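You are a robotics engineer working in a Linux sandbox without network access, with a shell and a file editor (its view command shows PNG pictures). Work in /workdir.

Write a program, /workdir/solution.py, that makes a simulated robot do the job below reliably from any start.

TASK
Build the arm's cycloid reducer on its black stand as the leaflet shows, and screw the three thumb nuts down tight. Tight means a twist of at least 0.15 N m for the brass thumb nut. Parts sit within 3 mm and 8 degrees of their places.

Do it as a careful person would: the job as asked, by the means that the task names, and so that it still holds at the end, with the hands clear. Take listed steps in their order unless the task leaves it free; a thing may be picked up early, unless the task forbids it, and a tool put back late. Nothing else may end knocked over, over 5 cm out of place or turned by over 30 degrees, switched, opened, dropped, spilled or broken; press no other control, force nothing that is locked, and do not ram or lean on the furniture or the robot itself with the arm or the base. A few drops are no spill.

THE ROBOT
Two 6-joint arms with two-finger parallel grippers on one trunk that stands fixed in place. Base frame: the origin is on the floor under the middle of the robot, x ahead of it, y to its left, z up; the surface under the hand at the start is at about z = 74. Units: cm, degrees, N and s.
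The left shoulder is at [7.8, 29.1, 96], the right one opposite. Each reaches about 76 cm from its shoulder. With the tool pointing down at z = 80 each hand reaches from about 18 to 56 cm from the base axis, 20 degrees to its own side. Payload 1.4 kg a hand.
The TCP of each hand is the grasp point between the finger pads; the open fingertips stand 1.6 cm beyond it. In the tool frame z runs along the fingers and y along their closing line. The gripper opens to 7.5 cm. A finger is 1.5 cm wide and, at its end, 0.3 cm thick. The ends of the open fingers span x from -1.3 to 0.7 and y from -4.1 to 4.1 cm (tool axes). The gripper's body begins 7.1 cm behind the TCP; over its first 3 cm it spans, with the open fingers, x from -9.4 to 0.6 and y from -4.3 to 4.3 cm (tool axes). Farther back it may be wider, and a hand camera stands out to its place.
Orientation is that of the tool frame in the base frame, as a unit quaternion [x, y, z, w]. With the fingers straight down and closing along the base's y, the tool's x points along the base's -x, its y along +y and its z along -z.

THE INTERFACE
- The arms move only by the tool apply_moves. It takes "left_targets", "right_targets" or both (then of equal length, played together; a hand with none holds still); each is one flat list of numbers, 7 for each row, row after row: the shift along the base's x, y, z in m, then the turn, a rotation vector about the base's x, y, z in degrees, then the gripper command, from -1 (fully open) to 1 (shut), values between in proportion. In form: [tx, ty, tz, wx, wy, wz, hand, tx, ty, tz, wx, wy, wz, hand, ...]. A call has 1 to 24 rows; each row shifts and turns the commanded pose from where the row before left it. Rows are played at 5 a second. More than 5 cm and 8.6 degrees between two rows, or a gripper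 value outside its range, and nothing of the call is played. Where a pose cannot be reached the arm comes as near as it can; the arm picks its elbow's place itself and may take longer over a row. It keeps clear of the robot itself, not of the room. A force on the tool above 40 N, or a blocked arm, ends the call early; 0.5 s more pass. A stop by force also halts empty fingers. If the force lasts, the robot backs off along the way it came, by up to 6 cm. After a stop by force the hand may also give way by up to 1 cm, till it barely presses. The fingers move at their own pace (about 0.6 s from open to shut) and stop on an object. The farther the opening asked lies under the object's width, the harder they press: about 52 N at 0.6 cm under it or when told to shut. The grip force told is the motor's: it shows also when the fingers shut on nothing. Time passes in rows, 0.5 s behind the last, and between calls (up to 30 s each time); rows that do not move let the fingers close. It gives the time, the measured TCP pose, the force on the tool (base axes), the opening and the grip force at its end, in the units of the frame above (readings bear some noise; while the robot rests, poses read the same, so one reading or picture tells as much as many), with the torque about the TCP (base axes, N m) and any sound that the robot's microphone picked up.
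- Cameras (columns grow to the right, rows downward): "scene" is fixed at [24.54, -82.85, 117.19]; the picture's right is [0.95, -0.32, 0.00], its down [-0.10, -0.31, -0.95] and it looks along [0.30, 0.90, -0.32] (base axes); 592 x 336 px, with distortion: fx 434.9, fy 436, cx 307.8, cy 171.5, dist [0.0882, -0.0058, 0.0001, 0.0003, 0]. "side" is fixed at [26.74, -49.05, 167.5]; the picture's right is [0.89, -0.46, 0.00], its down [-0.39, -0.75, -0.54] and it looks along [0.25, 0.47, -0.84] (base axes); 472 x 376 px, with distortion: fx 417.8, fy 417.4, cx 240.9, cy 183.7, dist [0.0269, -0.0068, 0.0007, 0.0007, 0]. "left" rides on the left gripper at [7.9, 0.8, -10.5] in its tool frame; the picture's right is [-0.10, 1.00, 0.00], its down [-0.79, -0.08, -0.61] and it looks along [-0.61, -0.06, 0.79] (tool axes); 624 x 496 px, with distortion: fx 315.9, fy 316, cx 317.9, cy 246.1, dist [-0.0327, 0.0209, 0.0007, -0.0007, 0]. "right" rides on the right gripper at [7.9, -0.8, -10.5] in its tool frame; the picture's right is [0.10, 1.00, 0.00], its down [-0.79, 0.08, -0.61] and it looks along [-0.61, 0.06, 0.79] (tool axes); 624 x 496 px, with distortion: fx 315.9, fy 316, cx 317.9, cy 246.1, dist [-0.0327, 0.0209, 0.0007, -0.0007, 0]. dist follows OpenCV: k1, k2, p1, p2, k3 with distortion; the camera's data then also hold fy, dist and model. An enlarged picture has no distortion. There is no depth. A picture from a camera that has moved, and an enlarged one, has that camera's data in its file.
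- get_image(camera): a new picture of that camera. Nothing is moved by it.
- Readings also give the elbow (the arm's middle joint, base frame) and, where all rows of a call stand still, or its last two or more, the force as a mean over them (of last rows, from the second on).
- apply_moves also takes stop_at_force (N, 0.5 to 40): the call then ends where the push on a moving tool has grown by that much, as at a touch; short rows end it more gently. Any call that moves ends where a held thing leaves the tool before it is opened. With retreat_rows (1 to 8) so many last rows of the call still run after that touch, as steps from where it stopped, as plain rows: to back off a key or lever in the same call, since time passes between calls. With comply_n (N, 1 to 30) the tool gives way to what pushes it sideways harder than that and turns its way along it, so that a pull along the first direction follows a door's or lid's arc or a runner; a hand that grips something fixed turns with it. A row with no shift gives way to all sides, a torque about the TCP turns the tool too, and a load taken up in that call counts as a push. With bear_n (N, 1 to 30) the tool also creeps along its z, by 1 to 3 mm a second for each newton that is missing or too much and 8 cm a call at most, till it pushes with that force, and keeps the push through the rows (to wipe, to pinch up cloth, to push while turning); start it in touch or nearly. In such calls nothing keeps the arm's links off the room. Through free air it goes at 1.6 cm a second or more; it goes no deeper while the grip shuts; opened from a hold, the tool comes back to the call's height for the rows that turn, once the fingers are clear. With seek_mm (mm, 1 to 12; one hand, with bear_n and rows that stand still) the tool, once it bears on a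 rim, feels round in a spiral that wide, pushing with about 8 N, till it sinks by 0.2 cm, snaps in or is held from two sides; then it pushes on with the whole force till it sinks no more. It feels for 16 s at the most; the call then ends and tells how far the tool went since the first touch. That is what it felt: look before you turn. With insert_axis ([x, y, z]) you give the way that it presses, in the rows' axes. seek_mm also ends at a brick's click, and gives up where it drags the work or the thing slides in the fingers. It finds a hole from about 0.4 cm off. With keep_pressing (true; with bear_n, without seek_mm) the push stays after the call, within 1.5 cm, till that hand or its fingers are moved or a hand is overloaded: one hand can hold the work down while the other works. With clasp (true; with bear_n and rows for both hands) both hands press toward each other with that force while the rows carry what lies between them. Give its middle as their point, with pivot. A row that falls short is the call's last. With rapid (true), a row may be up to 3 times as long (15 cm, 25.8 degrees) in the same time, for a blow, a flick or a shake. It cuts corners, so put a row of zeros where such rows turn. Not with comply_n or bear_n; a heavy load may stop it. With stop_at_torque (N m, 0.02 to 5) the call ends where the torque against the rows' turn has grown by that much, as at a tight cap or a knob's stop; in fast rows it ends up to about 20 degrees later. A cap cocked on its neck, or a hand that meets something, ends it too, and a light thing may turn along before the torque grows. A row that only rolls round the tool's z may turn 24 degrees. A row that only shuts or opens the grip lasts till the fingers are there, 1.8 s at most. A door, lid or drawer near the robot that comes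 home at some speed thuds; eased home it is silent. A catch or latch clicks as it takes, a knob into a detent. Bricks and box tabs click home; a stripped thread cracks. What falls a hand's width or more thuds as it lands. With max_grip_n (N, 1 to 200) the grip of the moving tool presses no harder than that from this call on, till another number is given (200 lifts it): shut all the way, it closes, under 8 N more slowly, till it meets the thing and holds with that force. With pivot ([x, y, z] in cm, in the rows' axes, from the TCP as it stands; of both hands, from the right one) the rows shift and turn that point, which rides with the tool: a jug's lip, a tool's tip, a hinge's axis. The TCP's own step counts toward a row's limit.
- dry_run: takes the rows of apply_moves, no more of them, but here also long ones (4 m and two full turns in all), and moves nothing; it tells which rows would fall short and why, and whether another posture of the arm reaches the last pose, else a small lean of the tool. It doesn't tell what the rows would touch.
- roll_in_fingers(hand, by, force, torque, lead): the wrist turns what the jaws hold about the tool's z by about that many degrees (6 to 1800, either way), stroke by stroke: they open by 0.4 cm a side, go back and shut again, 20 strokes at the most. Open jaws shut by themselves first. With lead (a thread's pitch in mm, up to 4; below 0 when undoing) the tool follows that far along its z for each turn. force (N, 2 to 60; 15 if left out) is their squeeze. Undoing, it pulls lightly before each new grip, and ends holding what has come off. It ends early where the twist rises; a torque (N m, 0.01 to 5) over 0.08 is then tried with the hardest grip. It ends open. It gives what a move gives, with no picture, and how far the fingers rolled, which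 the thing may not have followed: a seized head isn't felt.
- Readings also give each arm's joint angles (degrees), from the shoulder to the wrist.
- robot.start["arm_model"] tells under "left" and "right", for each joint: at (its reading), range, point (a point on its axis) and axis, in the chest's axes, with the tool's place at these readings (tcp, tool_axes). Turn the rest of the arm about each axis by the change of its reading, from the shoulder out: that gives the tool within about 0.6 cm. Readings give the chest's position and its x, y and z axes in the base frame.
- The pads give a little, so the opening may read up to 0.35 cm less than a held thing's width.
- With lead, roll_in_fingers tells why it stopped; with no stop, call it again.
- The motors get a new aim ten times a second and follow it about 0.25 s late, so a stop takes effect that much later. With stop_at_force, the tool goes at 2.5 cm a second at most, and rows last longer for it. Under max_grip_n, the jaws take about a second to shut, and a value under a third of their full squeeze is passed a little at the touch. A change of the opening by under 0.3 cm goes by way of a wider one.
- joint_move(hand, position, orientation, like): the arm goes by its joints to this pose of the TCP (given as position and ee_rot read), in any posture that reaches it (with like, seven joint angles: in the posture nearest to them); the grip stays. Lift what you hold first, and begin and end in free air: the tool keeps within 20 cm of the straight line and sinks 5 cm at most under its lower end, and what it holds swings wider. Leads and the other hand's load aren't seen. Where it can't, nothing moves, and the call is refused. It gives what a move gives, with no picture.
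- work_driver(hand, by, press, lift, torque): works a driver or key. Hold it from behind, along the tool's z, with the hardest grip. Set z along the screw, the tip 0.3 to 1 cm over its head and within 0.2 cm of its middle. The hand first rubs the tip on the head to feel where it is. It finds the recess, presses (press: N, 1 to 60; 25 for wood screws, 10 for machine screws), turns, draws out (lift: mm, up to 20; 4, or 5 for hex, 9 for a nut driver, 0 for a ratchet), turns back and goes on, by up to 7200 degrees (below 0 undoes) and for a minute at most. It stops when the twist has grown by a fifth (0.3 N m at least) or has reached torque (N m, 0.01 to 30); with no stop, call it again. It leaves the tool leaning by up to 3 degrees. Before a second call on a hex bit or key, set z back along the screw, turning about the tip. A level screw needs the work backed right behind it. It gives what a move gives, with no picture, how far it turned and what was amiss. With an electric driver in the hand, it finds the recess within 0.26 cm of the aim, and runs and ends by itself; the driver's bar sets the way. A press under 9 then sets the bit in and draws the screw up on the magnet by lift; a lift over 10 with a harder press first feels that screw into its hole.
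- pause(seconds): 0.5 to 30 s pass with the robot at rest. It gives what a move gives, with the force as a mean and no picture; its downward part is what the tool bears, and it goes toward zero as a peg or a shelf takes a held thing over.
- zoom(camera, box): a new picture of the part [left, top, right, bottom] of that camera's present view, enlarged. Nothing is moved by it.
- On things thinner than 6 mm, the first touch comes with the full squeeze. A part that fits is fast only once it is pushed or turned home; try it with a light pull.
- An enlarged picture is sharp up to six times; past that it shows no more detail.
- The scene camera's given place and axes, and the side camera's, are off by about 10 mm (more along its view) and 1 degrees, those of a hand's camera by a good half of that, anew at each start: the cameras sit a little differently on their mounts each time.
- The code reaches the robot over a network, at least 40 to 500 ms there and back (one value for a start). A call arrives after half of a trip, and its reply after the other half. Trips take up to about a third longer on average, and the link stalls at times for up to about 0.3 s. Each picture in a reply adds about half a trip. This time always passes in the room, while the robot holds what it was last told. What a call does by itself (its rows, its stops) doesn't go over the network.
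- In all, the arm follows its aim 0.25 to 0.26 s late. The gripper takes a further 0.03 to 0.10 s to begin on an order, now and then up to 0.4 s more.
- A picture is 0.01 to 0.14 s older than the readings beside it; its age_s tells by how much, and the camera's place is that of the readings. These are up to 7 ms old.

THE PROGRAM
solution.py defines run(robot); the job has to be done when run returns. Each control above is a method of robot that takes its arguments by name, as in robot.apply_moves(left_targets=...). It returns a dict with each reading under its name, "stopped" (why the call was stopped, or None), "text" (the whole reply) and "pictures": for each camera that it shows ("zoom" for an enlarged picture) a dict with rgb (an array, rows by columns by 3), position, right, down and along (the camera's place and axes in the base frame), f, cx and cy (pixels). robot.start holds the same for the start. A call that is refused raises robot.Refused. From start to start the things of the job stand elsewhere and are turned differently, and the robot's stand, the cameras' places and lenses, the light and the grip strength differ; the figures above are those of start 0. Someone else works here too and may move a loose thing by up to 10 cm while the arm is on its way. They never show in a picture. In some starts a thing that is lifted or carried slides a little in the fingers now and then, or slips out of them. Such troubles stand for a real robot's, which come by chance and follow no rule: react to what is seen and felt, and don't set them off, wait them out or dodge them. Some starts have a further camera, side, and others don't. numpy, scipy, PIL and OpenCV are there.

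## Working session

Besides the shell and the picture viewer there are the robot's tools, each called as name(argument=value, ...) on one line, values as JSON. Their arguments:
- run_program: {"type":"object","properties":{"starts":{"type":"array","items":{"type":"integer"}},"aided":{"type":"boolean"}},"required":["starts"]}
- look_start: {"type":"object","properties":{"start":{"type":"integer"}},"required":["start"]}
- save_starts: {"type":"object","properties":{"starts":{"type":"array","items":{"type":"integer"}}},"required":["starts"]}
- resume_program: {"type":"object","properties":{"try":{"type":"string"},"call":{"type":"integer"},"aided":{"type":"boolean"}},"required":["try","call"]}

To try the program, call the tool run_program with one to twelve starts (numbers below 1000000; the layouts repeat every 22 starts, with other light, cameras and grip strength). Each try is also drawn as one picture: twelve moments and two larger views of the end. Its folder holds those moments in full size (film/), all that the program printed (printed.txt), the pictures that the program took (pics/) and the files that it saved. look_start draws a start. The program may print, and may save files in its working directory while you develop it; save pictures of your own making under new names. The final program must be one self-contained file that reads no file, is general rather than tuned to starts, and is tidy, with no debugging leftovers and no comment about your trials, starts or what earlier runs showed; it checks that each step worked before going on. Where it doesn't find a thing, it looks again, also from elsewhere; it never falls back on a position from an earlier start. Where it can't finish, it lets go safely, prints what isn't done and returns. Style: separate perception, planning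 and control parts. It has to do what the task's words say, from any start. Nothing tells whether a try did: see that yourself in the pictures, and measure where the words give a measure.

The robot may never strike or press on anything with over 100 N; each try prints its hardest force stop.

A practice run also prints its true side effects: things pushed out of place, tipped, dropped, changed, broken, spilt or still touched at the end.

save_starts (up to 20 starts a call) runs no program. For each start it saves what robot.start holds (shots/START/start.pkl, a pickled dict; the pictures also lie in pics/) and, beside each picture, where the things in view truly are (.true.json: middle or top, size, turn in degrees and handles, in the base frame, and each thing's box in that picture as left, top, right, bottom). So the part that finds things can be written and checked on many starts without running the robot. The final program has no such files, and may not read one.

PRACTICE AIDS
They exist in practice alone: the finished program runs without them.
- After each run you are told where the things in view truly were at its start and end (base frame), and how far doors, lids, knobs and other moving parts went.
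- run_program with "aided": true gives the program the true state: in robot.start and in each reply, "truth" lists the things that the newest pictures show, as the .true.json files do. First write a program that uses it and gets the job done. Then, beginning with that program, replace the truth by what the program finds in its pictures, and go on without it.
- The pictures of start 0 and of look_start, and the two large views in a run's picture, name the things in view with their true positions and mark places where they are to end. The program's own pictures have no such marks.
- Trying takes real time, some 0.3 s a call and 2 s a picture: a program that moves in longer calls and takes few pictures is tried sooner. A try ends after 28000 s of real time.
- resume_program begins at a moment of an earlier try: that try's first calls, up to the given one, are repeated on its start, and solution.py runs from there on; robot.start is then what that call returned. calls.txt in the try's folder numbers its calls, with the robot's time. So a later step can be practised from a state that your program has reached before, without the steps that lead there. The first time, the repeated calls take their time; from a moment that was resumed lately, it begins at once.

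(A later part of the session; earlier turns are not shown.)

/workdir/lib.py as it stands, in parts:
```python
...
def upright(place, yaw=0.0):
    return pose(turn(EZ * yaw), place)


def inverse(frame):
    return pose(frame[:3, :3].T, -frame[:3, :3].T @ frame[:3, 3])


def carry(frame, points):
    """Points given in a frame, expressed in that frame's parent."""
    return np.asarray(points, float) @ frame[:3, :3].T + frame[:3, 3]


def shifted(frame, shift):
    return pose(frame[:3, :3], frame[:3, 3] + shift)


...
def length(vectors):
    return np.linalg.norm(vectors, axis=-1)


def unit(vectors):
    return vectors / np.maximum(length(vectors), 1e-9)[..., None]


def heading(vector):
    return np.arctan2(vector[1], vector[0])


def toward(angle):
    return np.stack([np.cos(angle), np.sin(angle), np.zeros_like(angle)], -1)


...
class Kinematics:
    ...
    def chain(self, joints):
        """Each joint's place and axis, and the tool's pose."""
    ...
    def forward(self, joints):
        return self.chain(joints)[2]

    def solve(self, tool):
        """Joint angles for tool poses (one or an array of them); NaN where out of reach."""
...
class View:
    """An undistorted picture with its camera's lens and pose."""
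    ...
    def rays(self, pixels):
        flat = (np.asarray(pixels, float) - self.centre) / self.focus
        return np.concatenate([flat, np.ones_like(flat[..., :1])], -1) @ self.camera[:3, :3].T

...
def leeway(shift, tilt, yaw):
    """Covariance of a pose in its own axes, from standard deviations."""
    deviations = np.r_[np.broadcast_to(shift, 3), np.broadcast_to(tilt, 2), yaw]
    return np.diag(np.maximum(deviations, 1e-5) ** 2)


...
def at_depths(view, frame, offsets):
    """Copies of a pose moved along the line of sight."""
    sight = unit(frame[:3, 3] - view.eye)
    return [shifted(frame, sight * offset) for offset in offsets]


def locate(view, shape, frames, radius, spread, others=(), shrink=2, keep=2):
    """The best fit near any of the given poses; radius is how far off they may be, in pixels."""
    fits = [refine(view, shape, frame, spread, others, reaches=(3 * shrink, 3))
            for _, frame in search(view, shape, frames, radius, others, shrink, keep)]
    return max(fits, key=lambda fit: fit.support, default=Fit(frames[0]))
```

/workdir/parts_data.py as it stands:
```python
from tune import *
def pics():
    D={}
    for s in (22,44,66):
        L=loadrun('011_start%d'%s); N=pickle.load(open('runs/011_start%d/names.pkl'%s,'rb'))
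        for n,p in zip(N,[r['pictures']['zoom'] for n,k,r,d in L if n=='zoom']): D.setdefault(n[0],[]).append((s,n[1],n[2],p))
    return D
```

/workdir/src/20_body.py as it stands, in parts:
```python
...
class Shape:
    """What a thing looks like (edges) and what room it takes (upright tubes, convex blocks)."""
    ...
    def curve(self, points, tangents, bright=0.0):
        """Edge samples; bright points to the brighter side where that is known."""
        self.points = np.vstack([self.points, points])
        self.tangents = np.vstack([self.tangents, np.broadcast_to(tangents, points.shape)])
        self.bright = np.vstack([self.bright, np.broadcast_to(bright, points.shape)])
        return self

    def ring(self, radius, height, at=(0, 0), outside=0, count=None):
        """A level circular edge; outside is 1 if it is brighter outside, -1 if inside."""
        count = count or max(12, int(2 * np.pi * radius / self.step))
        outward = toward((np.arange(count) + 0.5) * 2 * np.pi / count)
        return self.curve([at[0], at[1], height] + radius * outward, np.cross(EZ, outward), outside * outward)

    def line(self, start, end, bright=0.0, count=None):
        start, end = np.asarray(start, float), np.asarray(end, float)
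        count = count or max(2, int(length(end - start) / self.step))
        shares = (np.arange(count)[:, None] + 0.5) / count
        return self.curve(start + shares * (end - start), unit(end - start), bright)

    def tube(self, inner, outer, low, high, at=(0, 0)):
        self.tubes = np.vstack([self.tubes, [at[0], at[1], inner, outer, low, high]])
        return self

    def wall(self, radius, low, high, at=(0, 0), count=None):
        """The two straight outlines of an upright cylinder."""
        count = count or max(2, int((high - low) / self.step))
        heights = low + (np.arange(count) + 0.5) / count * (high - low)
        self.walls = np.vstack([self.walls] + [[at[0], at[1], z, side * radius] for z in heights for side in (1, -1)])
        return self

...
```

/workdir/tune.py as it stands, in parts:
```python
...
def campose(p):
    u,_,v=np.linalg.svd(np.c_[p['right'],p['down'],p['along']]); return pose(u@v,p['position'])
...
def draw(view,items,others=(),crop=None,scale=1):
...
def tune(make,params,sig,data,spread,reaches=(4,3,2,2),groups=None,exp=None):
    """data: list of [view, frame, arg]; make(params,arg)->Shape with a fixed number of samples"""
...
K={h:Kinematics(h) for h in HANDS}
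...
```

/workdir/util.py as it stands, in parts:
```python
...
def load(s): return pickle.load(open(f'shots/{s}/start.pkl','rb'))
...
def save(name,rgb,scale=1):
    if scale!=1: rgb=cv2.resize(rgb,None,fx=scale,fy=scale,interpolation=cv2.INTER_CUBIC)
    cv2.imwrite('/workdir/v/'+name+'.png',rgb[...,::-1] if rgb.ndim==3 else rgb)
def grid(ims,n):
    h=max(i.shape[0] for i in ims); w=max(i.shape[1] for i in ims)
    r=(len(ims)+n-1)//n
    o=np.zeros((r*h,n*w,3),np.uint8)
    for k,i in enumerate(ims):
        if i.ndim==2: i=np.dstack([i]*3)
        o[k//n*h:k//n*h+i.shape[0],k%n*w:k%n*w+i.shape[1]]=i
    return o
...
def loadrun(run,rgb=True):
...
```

View /workdir/v/z0.png

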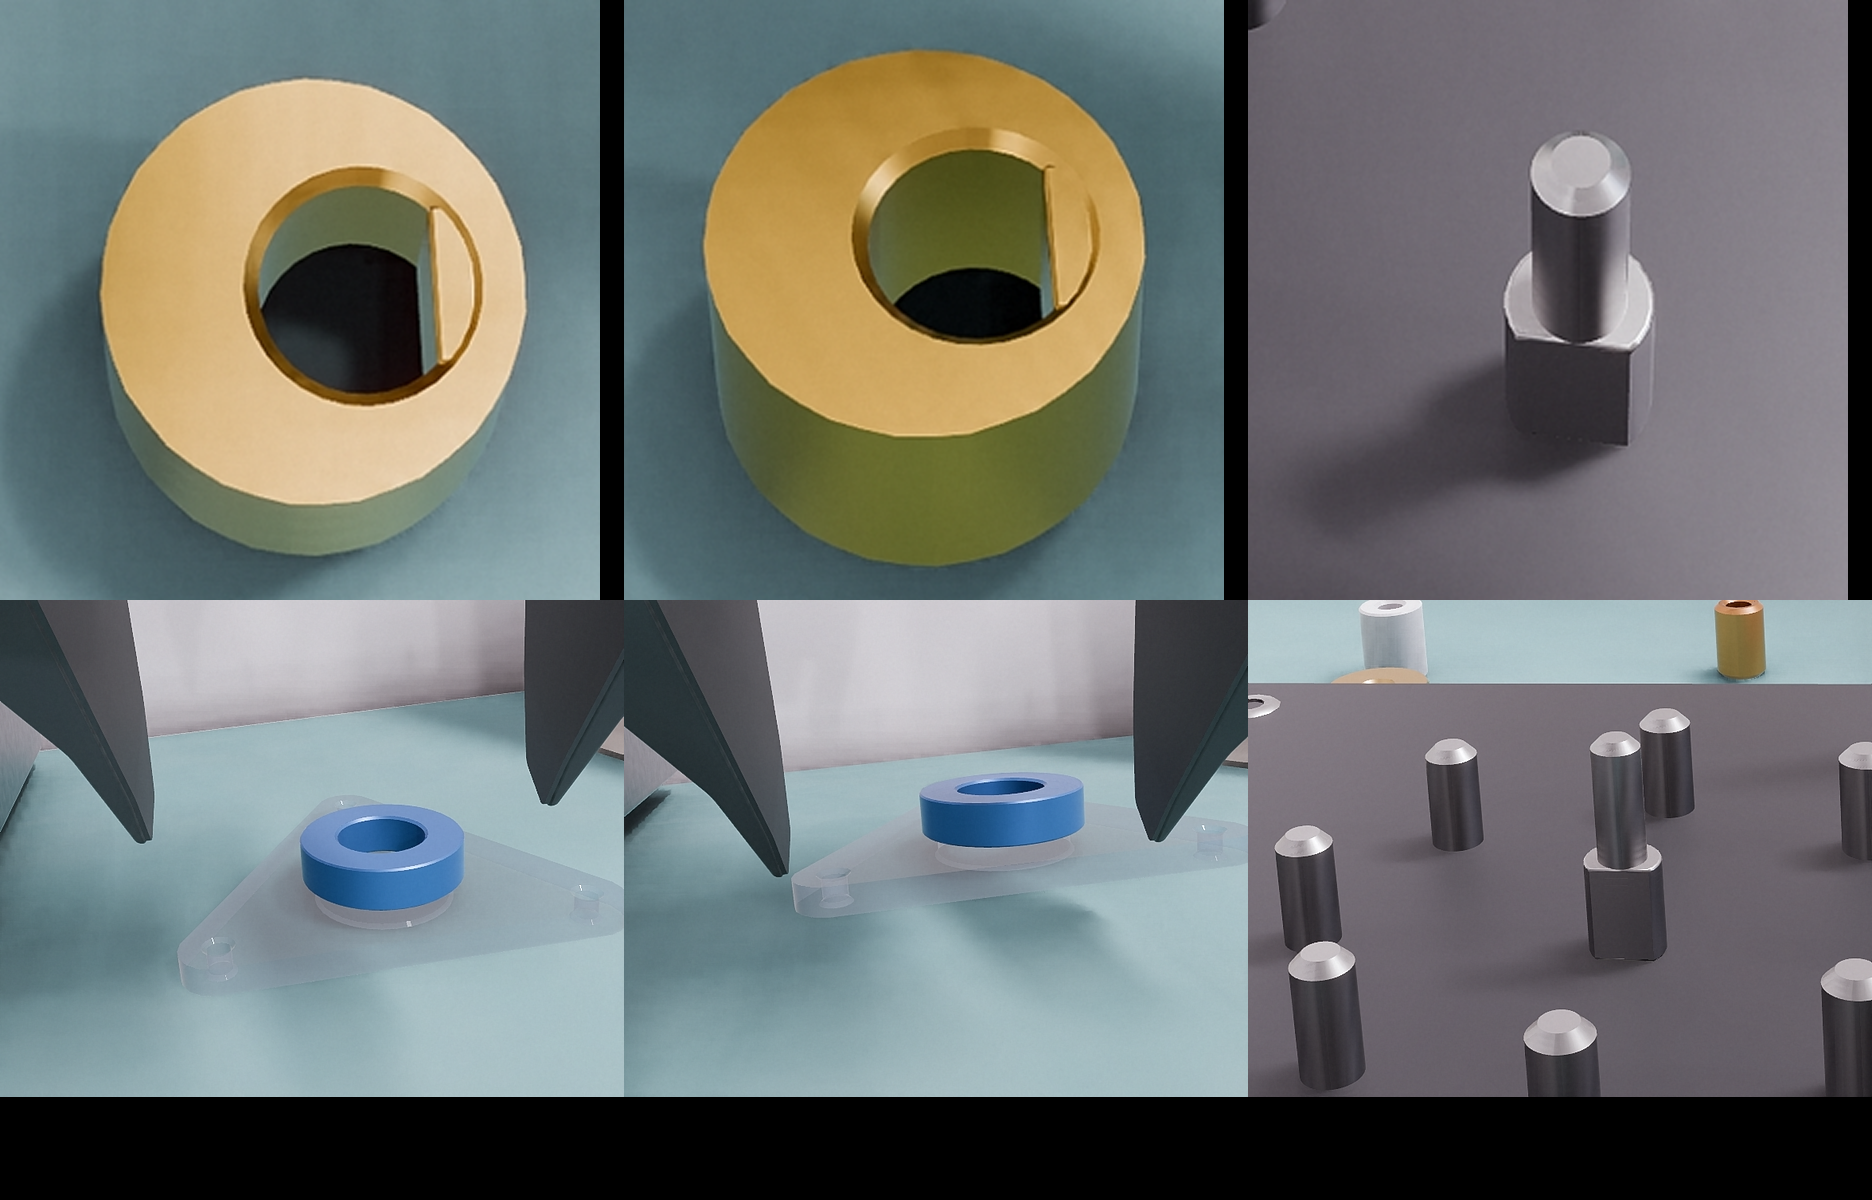

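View /workdir/v/z1.png

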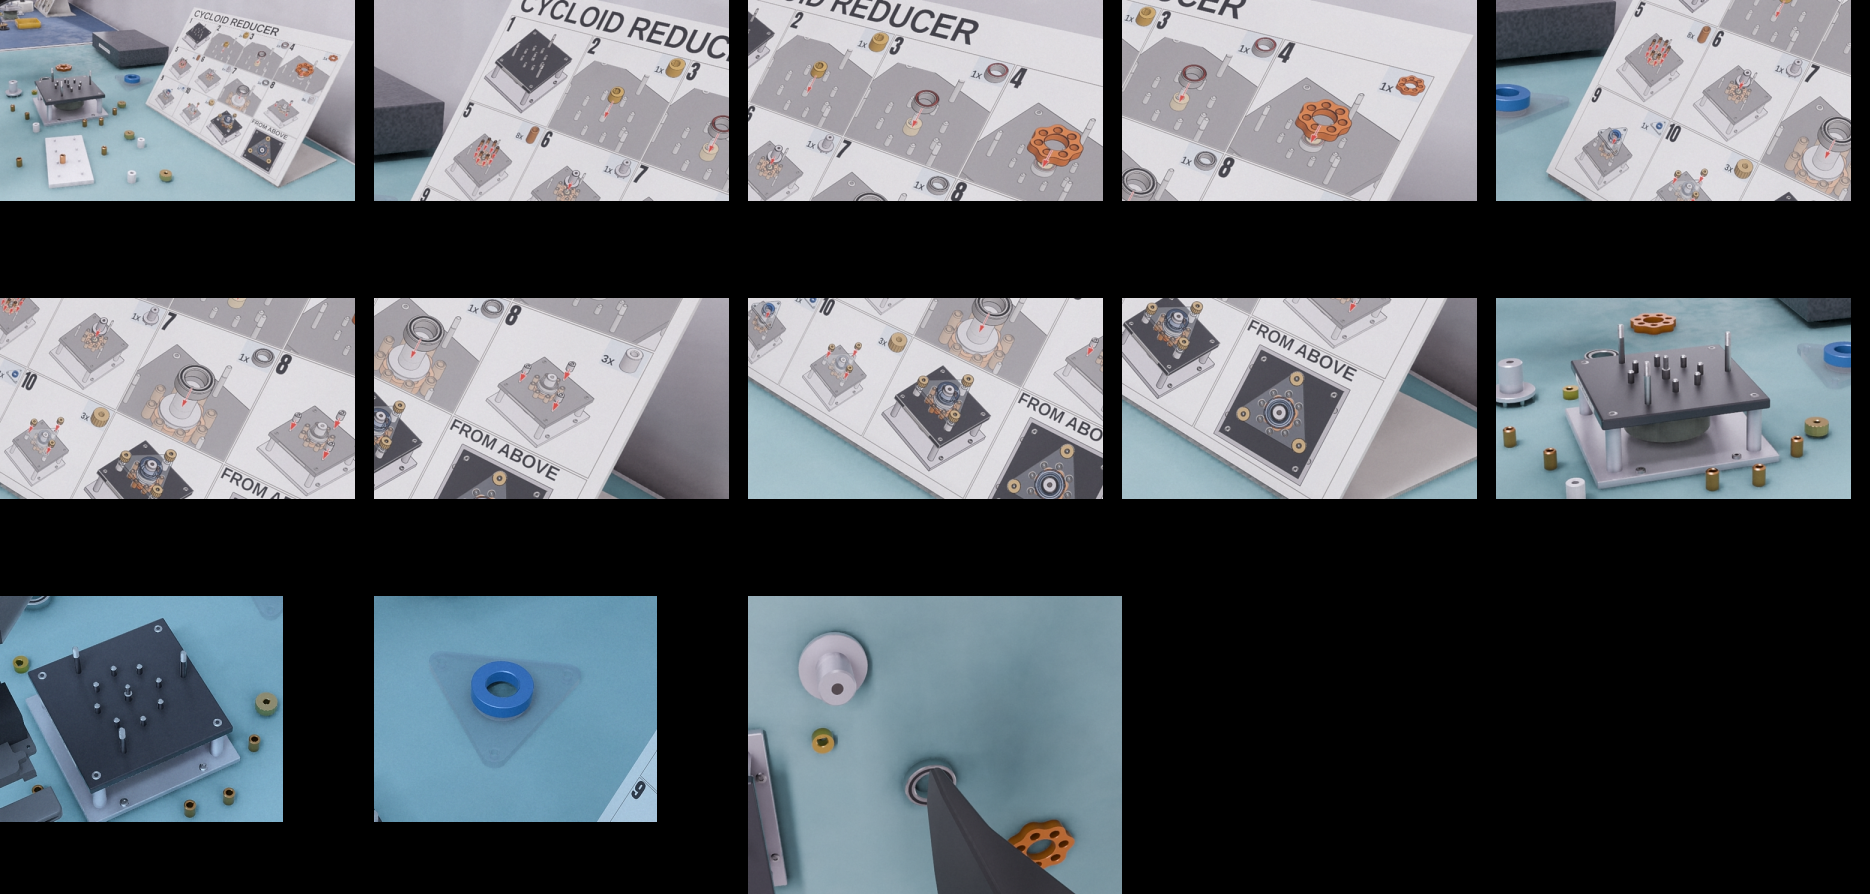

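```bash
cd /workdir; cat >> parts_data.py <<'E'
OFF={'left':np.array([-.9,-1.1,1.2,-2.5,2.4,.2])*DEG,'right':np.array([-.6,-.4,-.9,-1.3,.7,-.9])*DEG}
def torque(k,q):
    P,A,T=k.chain(q)
    ms=[((P[1]+P[2])/2,1.4,2),((P[2]+P[3])/2,1.0,3),(P[4],0.8,4),(carry(T,[-4.4,0,-10]),0.8,6)]
    t=np.zeros(6)
    for c,m,n in ms: t[:n]+=(np.cross(c-P[:n],-EZ*m*9.81/100)*A[:n]).sum(1)
    return t
def calview(p,h):
    k=K[h]; q=k.solve(campose(p)@inverse(k.mount))
    return View(p,k.forward(q+OFF[h]+np.array([0,.04,.07,.47,-.5,0])*DEG*torque(k,q))@k.mount)
def allpics():
    D=pics(); L=loadrun('007_start0')
    M={'roller':([32,-17.4,74.9],()),'spacer':([51.5,-29.3,74.9],(35,40)),'nut':([57.8,-14,74.6],(48,54)),'disc':([55.3,38.6,74.5],(46,52)),'black':([46.6,27.7,74.5],(33,38)),'flange':([35.5,20.1,76.3],(60,)),'red':([26.5,-.8,74.5],(69,))}
    for n,kw,r,dt in L:
        if n=='zoom':
            p=r['pictures']['zoom']; i=int(p['file'].split('/')[-1][:3])
            for name,(X,ids) in M.items():
                if i in ids: D[name].append((0,kw['camera'],X,p))
    return D
E
cat > t9.py <<'E'
from parts_data import *
import sys
def sleeve(R,r,h,co,ci,step=.08,n=None,at=(0,0)):
    s=Shape(step); n=n or 48
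    s.tube(r,R,co,h-max(co,ci)).tube(r+ci,R-co,0,h).wall(R,.15,h-.15,count=10)
    s.ring(R,h-co,count=n).ring(R-co,h,count=n).ring(R,co,count=n).ring(r+ci,h,count=n*2//3).ring(r,h-ci,count=n*2//3)
    return s
def roller(m,a=None): return sleeve(*m)
def bearing(m,a=None): return sleeve(*m[:5],n=72).ring(m[5],m[7],outside=1,count=72).ring(m[6],m[7],outside=-1,count=72)
def cam(m,a=None):
    R,h,e,r,c,f,fz=m; s=Shape(.08); at=(-e,0)
    s.ring(R,h,count=60).ring(R,0,count=60).wall(R,.1,h-.1,count=8).ring(r+c,h,at,count=30).ring(r,h-c,at,count=30).line([-e-f,-.25,fz],[-e-f,.25,fz],count=10).tube(0,R,0,h-.1).tube(.7,R,0,h)
    return s
def nut(m,a=None):
    R,h,lo,Rt,r,c,rc,ct=m; s=Shape(.08)
    return s.ring(Rt,h,count=70).ring(R,lo,count=70).wall(R,lo+.1,h-.15,count=8).ring(r+c,h,count=30).ring(r,h-c,count=30).ring(rc,0.0,count=40).wall(rc,0.02,lo-.02,count=3).tube(r,R,lo,h-ct).tube(r+c,Rt,lo,h).tube(r,rc,0,lo)
def flange(m,a=None):
    R,z0,z1,r,h,c,d=m; s=Shape(.1)
    return s.ring(R,z0,count=100).ring(R,z1,count=100).ring(r,z1,count=50).ring(r,h-c,count=60).ring(r-c,h,count=60).ring(d,h,outside=1,count=40).wall(r,z1+.1,h-.3,count=16).tube(0,R,z0,z1).tube(0,r,z1,h-c).tube(0,r-c,z1,h)
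def lobes(R,e,rr,n):
    t=(np.arange(n)+.5)*2*np.pi/n; p=R*toward(t)+e*toward(8*t); d=unit(np.cross(EZ,R*toward(t)+8*e*toward(8*t)))
    return p-rr*np.cross(d,EZ),d
def disc(m,a=None):
    R,e,rr,h,b,c,H,hr,hc=m; s=Shape(.1); p,d=lobes(R,e,rr,140)
    s.curve(p+h*EZ,d).curve(p,d).ring(b,h-c,count=60).ring(b+c,h,count=60).tube(b,2.6,0,h-.15)
    for k in range(7):
        at=H*toward(k*2*np.pi/7); s.ring(hr,h-hc,at,count=20).ring(hr+hc,h,at,count=20).tube(hr+hc,.72,0,h,at).tube(0,.8,0,h-.15,2.15*at/H)
    return s
def cover(m,a=None):
    R,z1,h,b,c,H,cr,hr,hc=m; s=Shape(.15)
    s.ring(R,z1,count=90).ring(R,h-c,count=90).ring(b,h-c,count=60).wall(R,z1+.1,h-.1,count=8).tube(b,R,z1,h-c)
    for k in range(3):
        u=toward(k*2*np.pi/3); v=toward((k+1)*2*np.pi/3); o=unit(u+v); arc=toward(k*2*np.pi/3+np.linspace(-1,1,12))
        for z in (0,z1): s.line(H*u+cr*o+z*EZ,H*v+cr*o+z*EZ,count=40).curve(H*u+cr*arc+z*EZ,np.cross(EZ,arc)).ring(hr+hc,z,H*u,count=16)
    return s
M={'roller':(roller,[.6,.32,1.8,.08,.08]),'spacer':(roller,[.8,.33,1.9,.04,.12]),'red':(bearing,[1.3,.86,1,.1,.1,1.14,1.02,1]),'black':(bearing,[2.1,1.26,1.1,.12,.12,1.85,1.55,1.1]),
   'cam':(cam,[.85,1,.2,.415,.06,.3,.95]),'nut':(nut,[1.1,1.3,.35,1.04,.3,.08,.7,.06]),'flange':(flange,[2.4,1.0,1.5,1.24,4.3,.12,.4]),'disc':(disc,[3.4,.2,.63,1,1.31,.06,2.1,.45,.05]),'cover':(cover,[2.6,.8,2.1,1.4,.03,6.2,1.1,.35,.15])}
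D=allpics(); ims=[]
for name in sys.argv[1:]:
    mk,m=M[name]; S=mk(m); data=[]
    for s,h,X,p in D[name]:
        v=calview(p,h); F=upright([X[0],X[1],74],{'cam':7,'disc':-25,'cover':25}.get(name,0)*DEG)
        mid=F[:3,3]+EZ*S.tubes[:,5].max()/2; F=shifted(F,v.eye+unit(v.rays(v.size/2))*length(mid-v.eye)-mid)
        fr=[f for a in ({'disc':np.arange(0,51,5)}.get(name,[0])) for f in at_depths(v,F@upright([0,0,0],a*DEG),np.arange(-3,3.1,.3))]
        f=locate(v,S,fr,260,leeway(1,.015,.1),shrink=3,keep=3); print(round(f.support,2),round(heading(f.frame[:,0])/DEG),end=', ')
        if f.support>.25: data.append([v,f.frame,None])
    print(name); sig=np.full(len(m),.1); sig[5 if name=='cover' else 0]=0
    if name=='disc': sig[2]=.001
    m=tune(mk,m,sig,data,leeway(1,.015,.1),reaches=(12,12,9,9,6,6,5,4,3,3,2,2,2,2))
    ims+=[draw(d[0],[(mk(m),d[1])],crop=300,scale=1.5) for d in (data[0],data[len(data)//2],data[-2],data[-1])]
save('z0',grid(ims,6))
E
python3 t9.py roller spacer red black cam nut flange disc cover
```

```text
0.38 0, 0.41 0, 0.49 0, 0.45 1, 0.44 -1, roller
support 0.625 0.554
params [0.6   0.318 1.823 0.112 0.07 ]
sd     [0.    0.001 0.008 0.001 0.002]
0.48 0, 0.39 -1, 0.46 1, 0.41 2, 0.36 0, 0.4 1, spacer
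support 0.659 0.313
params [0.8   0.325 1.81  0.    0.027]
sd     [0.    0.001 0.004 0.001 0.002]
0.5 -1, 0.49 -8, 0.51 -2, 0.48 1, 0.47 1, 0.51 0, 0.43 -1, 0.54 -2, 0.53 -1, 0.17 -1, 0.51 -8, red
support 0.761 0.644
params [1.3   0.867 1.004 0.081 0.093 1.167 1.027 1.011]
sd     [0.    0.001 0.003 0.001 0.001 0.001 0.001 0.003]
0.39 0, 0.38 6, 0.4 0, 0.28 0, 0.38 0, 0.22 0, 0.3 2, black
support 0.769 0.75
params [2.1   1.271 1.109 0.083 0.094 1.847 1.576 1.115]
sd     [0.    0.001 0.003 0.001 0.001 0.001 0.001 0.003]
0.68 6, 0.67 7, 0.62 7, 0.65 7, 0.65 7, 0.78 7, 0.76 7, 0.67 6, 0.7 7, 0.69 7, cam
support 0.744 0.709
params [0.85  0.999 0.2   0.417 0.063 0.283 0.961]
sd     [0.    0.002 0.001 0.001 0.001 0.001 0.004]
0.69 0, 0.66 0, 0.71 0, 0.59 0, 0.45 2, nut
support 0.718 0.687
params [1.1   1.255 0.305 1.067 0.307 0.079 0.691 0.06 ]
sd     [0.    0.037 0.037 0.002 0.001 0.001 0.051 0.1  ]
0.28 1, 0.21 -2, 0.41 2, 0.44 2, 0.43 0, 0.33 -2, flange
support 0.615 0.543
params [2.4   1.206 1.209 1.251 4.377 0.123 0.394]
sd     [0.    0.057 0.057 0.001 0.057 0.002 0.001]
0.44 1, 0.48 1, 0.48 1, 0.49 1, 0.49 1, 0.45 1, disc
support 0.667 0.599
params [3.4   0.197 0.63  0.947 1.32  0.    2.001 0.436 0.001]
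sd     [0.    0.001 0.001 0.002 0.001 0.001 0.001 0.001 0.001]
0.25 25, 0.27 27, cover
support 0.262 0.262
params [2.658 0.829 2.118 1.351 0.012 6.2   1.013 0.37  0.17 ]
sd     [0.022 0.022 0.072 0.018 0.072 0.    0.043 0.073 0.073]Traceback (most recent call last):
  File "/workdir/t9.py", line 50, in <module>
    ims+=[draw(d[0],[(mk(m),d[1])],crop=300,scale=1.5) for d in (data[0],data[len(data)//2],data[-2],data[-1])]
                                                                                            ~~~~^^^^
IndexError: list index out of range
```

View /workdir/v/z0.png

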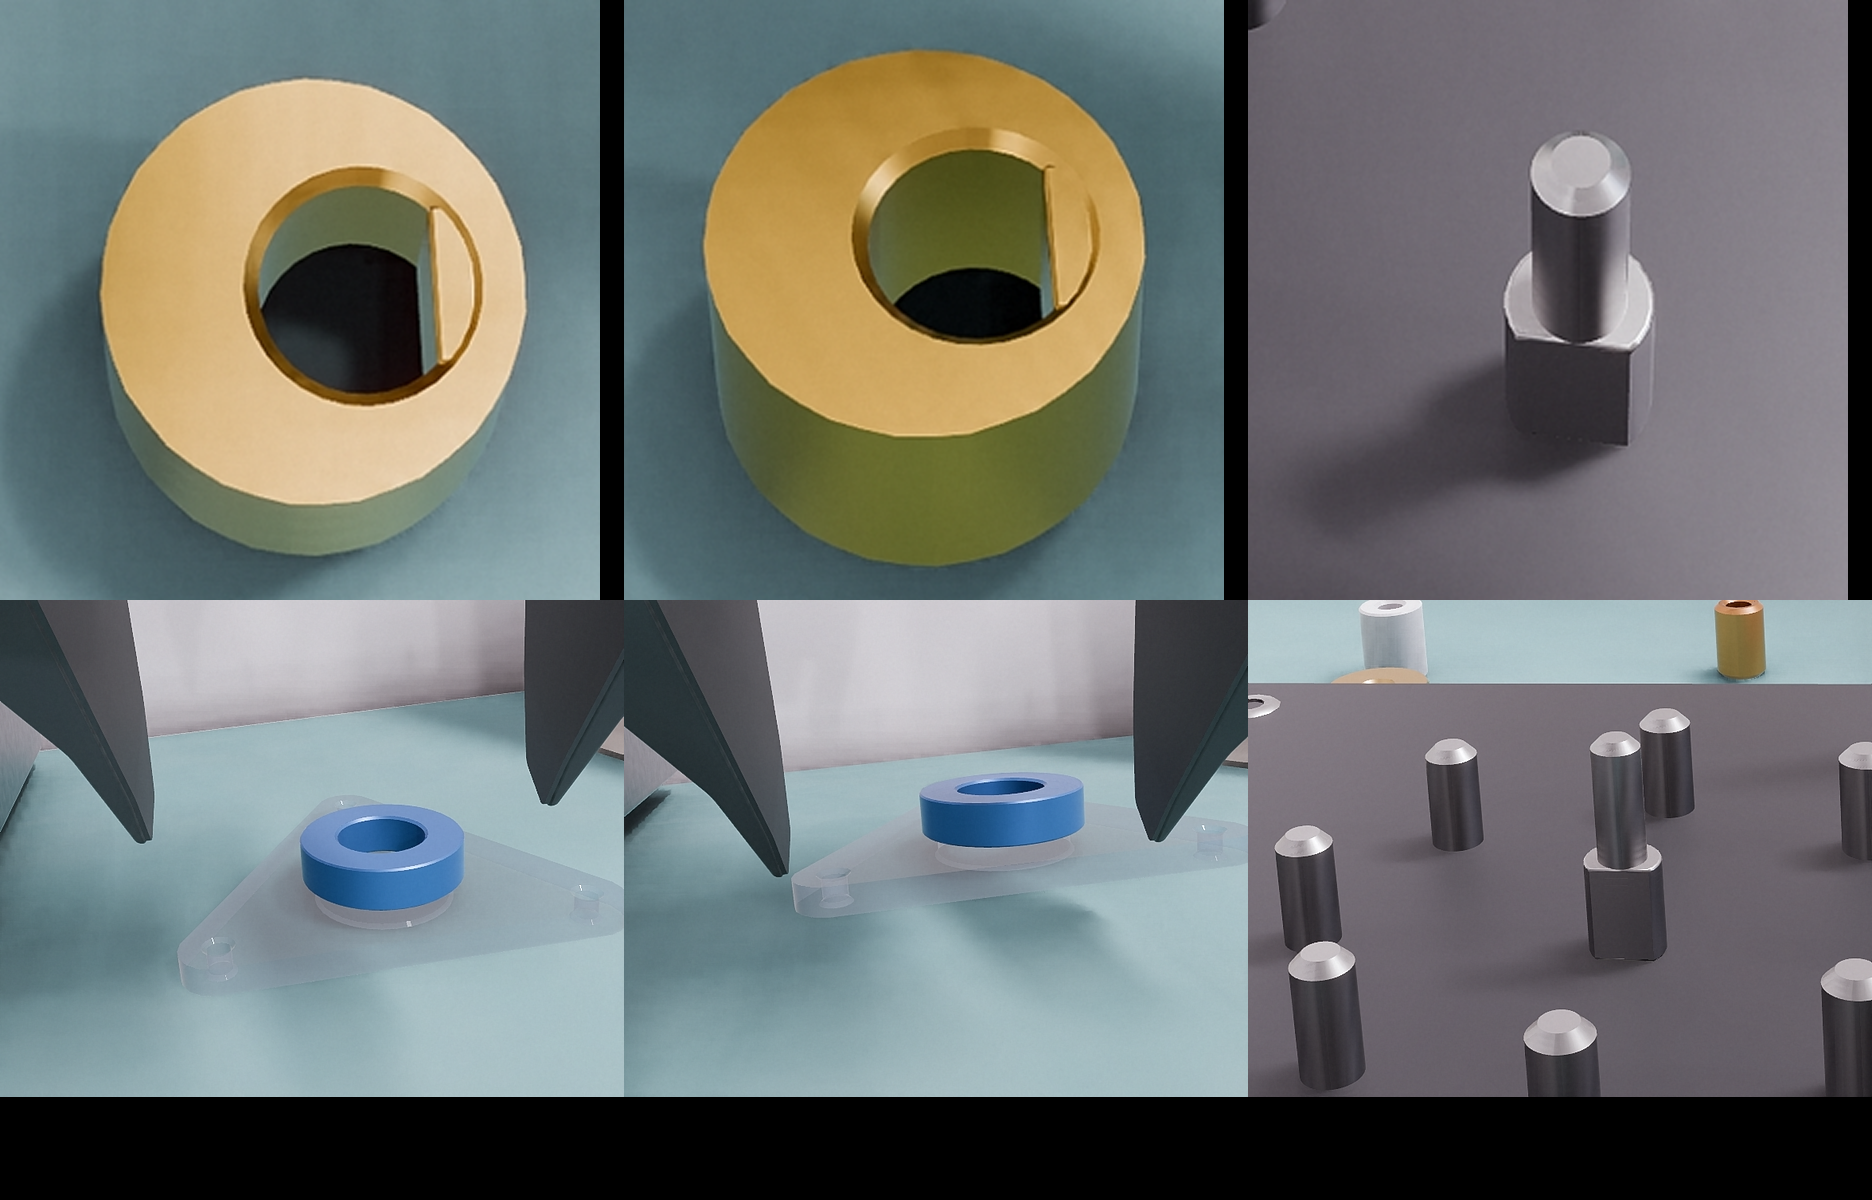

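```bash
cd /workdir; python3 - <<'E'
s=open('t9.py').read()
a=s.index("M={'roller'"); b=s.index("D=allpics()")
s=s[:a]+"""M={'roller':(roller,[.6,.318,1.8,.09,.09]),'spacer':(roller,[.8,.325,1.88,.04,.1]),'red':(bearing,[1.3,.867,1,.08,.095,1.167,1.027,1.01]),'black':(bearing,[2.1,1.27,1.1,.08,.095,1.847,1.576,1.11]),
   'cam':(cam,[.85,1,.2,.417,.063,.283,.96]),'nut':(nut,[1.1,1.3,.35,1.067,.307,.08,.7,.06]),'flange':(flange,[2.4,.8,1.1,1.25,4.27,.12,.394]),'disc':(disc,[3.4,.2,.63,1,1.32,.04,2.0,.436,.04]),'cover':(cover,[2.65,.8,2.1,1.35,.03,6.2,1.0,.35,.15])}
"""+s[b:]
s=s.replace("reaches=(12,12,9,9,6,6,5,4,3,3,2,2,2,2)","reaches=(4,4,4,3,3,3,2,2,2,2)").replace("f.support>.25","f.support>.2").replace("(data[0],data[len(data)//2],data[-2],data[-1])","(data[0],data[len(data)//2],data[-1])").replace("crop=300,scale=1.5","crop=380,scale=2").replace("grid(ims,6)","grid(ims,5)")
open('t9.py','w').write(s)
E
python3 t9.py roller spacer nut flange disc cover
```

```text
0.33 0, 0.41 0, 0.53 1, 0.51 -4, 0.5 -4, roller
support 0.63 0.556
params [0.6   0.318 1.809 0.112 0.07 ]
sd     [0.    0.001 0.008 0.001 0.002]
0.55 0, 0.52 0, 0.53 0, 0.5 1, 0.46 -1, 0.48 -1, spacer
support 0.664 0.627
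params [0.8   0.327 1.907 0.054 0.087]
sd     [0.    0.001 0.004 0.001 0.001]
0.73 0, 0.7 1, 0.77 0, 0.72 1, 0.68 0, nut
support 0.715 0.673
params [1.1   1.282 0.335 1.065 0.306 0.079 0.682 0.06 ]
sd     [0.    0.031 0.032 0.002 0.001 0.001 0.038 0.1  ]
0.57 0, 0.52 1, 0.58 3, 0.59 0, 0.56 0, 0.54 2, flange
support 0.592 0.568
params [2.4   0.734 1.134 1.252 4.299 0.123 0.394]
sd     [0.    0.057 0.057 0.001 0.057 0.002 0.001]
0.66 1, 0.7 1, 0.71 1, 0.71 1, 0.72 1, 0.66 1, disc
support 0.769 0.721
params [3.4   0.198 0.63  1.002 1.323 0.051 2.004 0.437 0.052]
sd     [0.    0.001 0.001 0.002 0.001 0.001 0.001 0.001 0.001]
0.27 23, 0.1 26, cover
support 0.285 0.285
params [2.652 0.827 2.103 1.399 0.027 6.2   0.973 0.356 0.156]
sd     [0.024 0.026 0.072 0.015 0.072 0.    0.048 0.074 0.074]
```

View /workdir/v/z0.png

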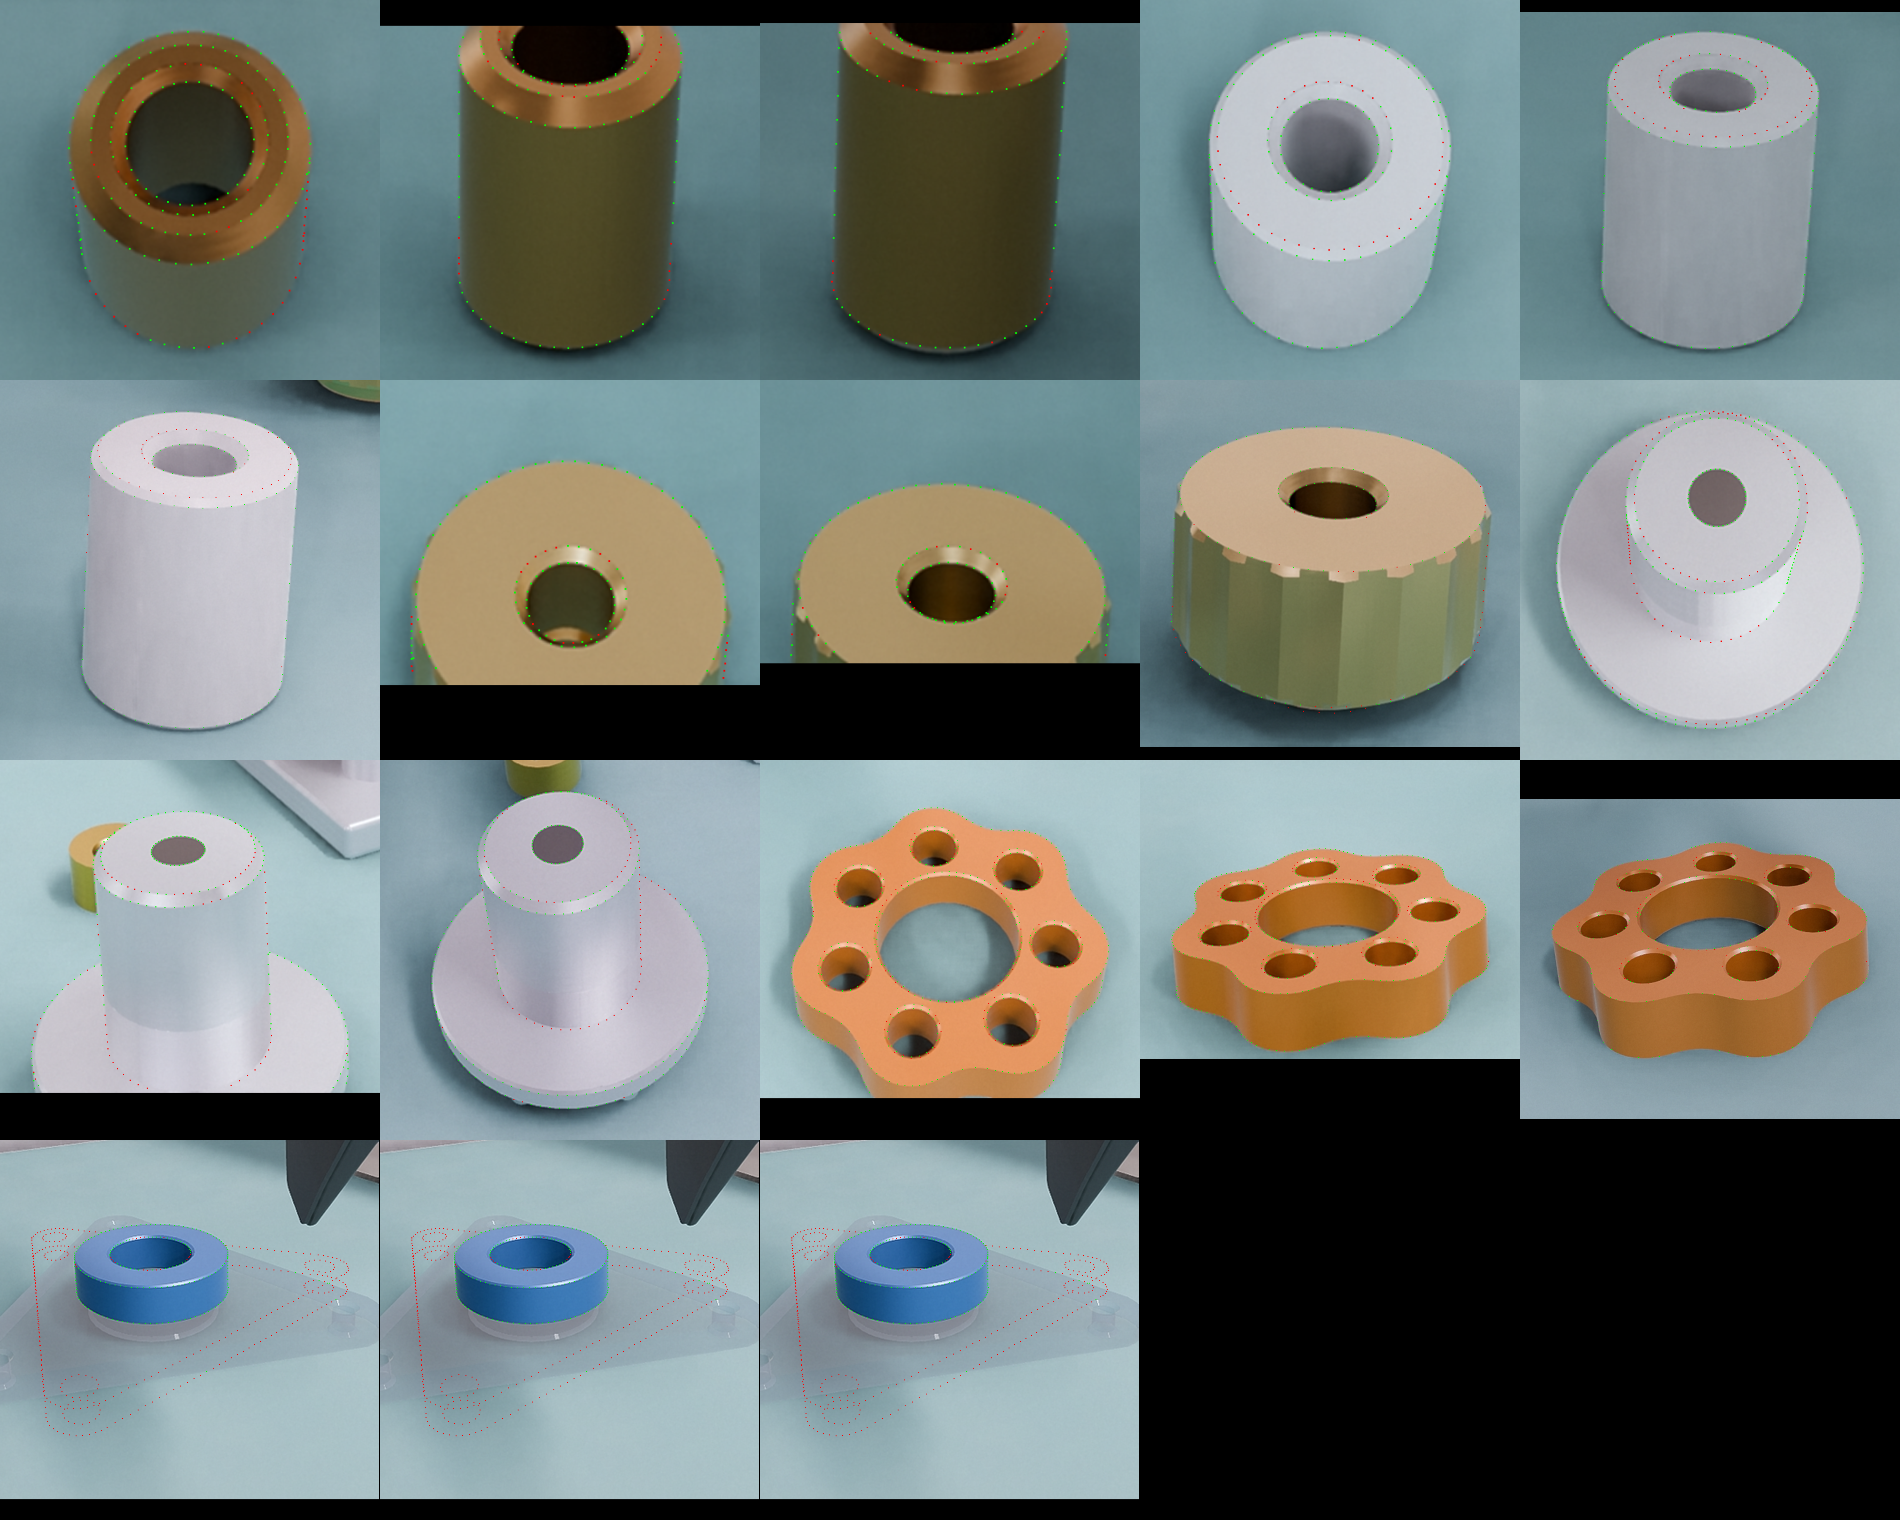

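```bash
cd /workdir; sed -i "s/'cover':25}/'cover':-5}/; s/f.support>.2:/f.support>.08:/" t9.py; sed -i "s/f=locate(v,S,fr,260/f=locate(v,S,fr+(at_depths(v,F,np.arange(-6,6,.3)) if name=='cover' else []),260/" t9.py; python3 t9.py cover; python3 - <<'E'
import sys; sys.path.insert(0,'/workdir')
from util import *
ims=[]
for s in range(22):
    P=load(s)['pictures']; p=P.get('side')
    if p is not None:
        im=cv2.resize(p['rgb'],(380,300),interpolation=cv2.INTER_AREA); cv2.putText(im,str(s),(5,20),0,.7,(255,255,0),2); ims.append(im)
print(len(ims))
ims.append(cv2.resize(cv2.imread(sorted(glob.glob('runs/011_start22/film/*'))[-1])[...,::-1],(380,300)))
ims.append(cv2.resize(cv2.imread('v/z0.png')[:,:380,::-1],(300,300)))
save('z1',grid(ims,5))
E
ls runs/011_start22/film
```

```text
0.24 -5, 0.31 -6, cover
support 0.44 0.438
params [2.585 0.806 2.087 1.366 0.043 6.2   1.071 0.331 0.131]
sd     [0.006 0.006 0.071 0.007 0.071 0.    0.01  0.071 0.071]
22
00_0s.png
01_6s.png
02_20s.png
03_25s.png
04_30s.png
05_37s.png
06_51s.png
07_56s.png
08_63s.png
09_71s.png
10_84s.png
11_84s.png
```

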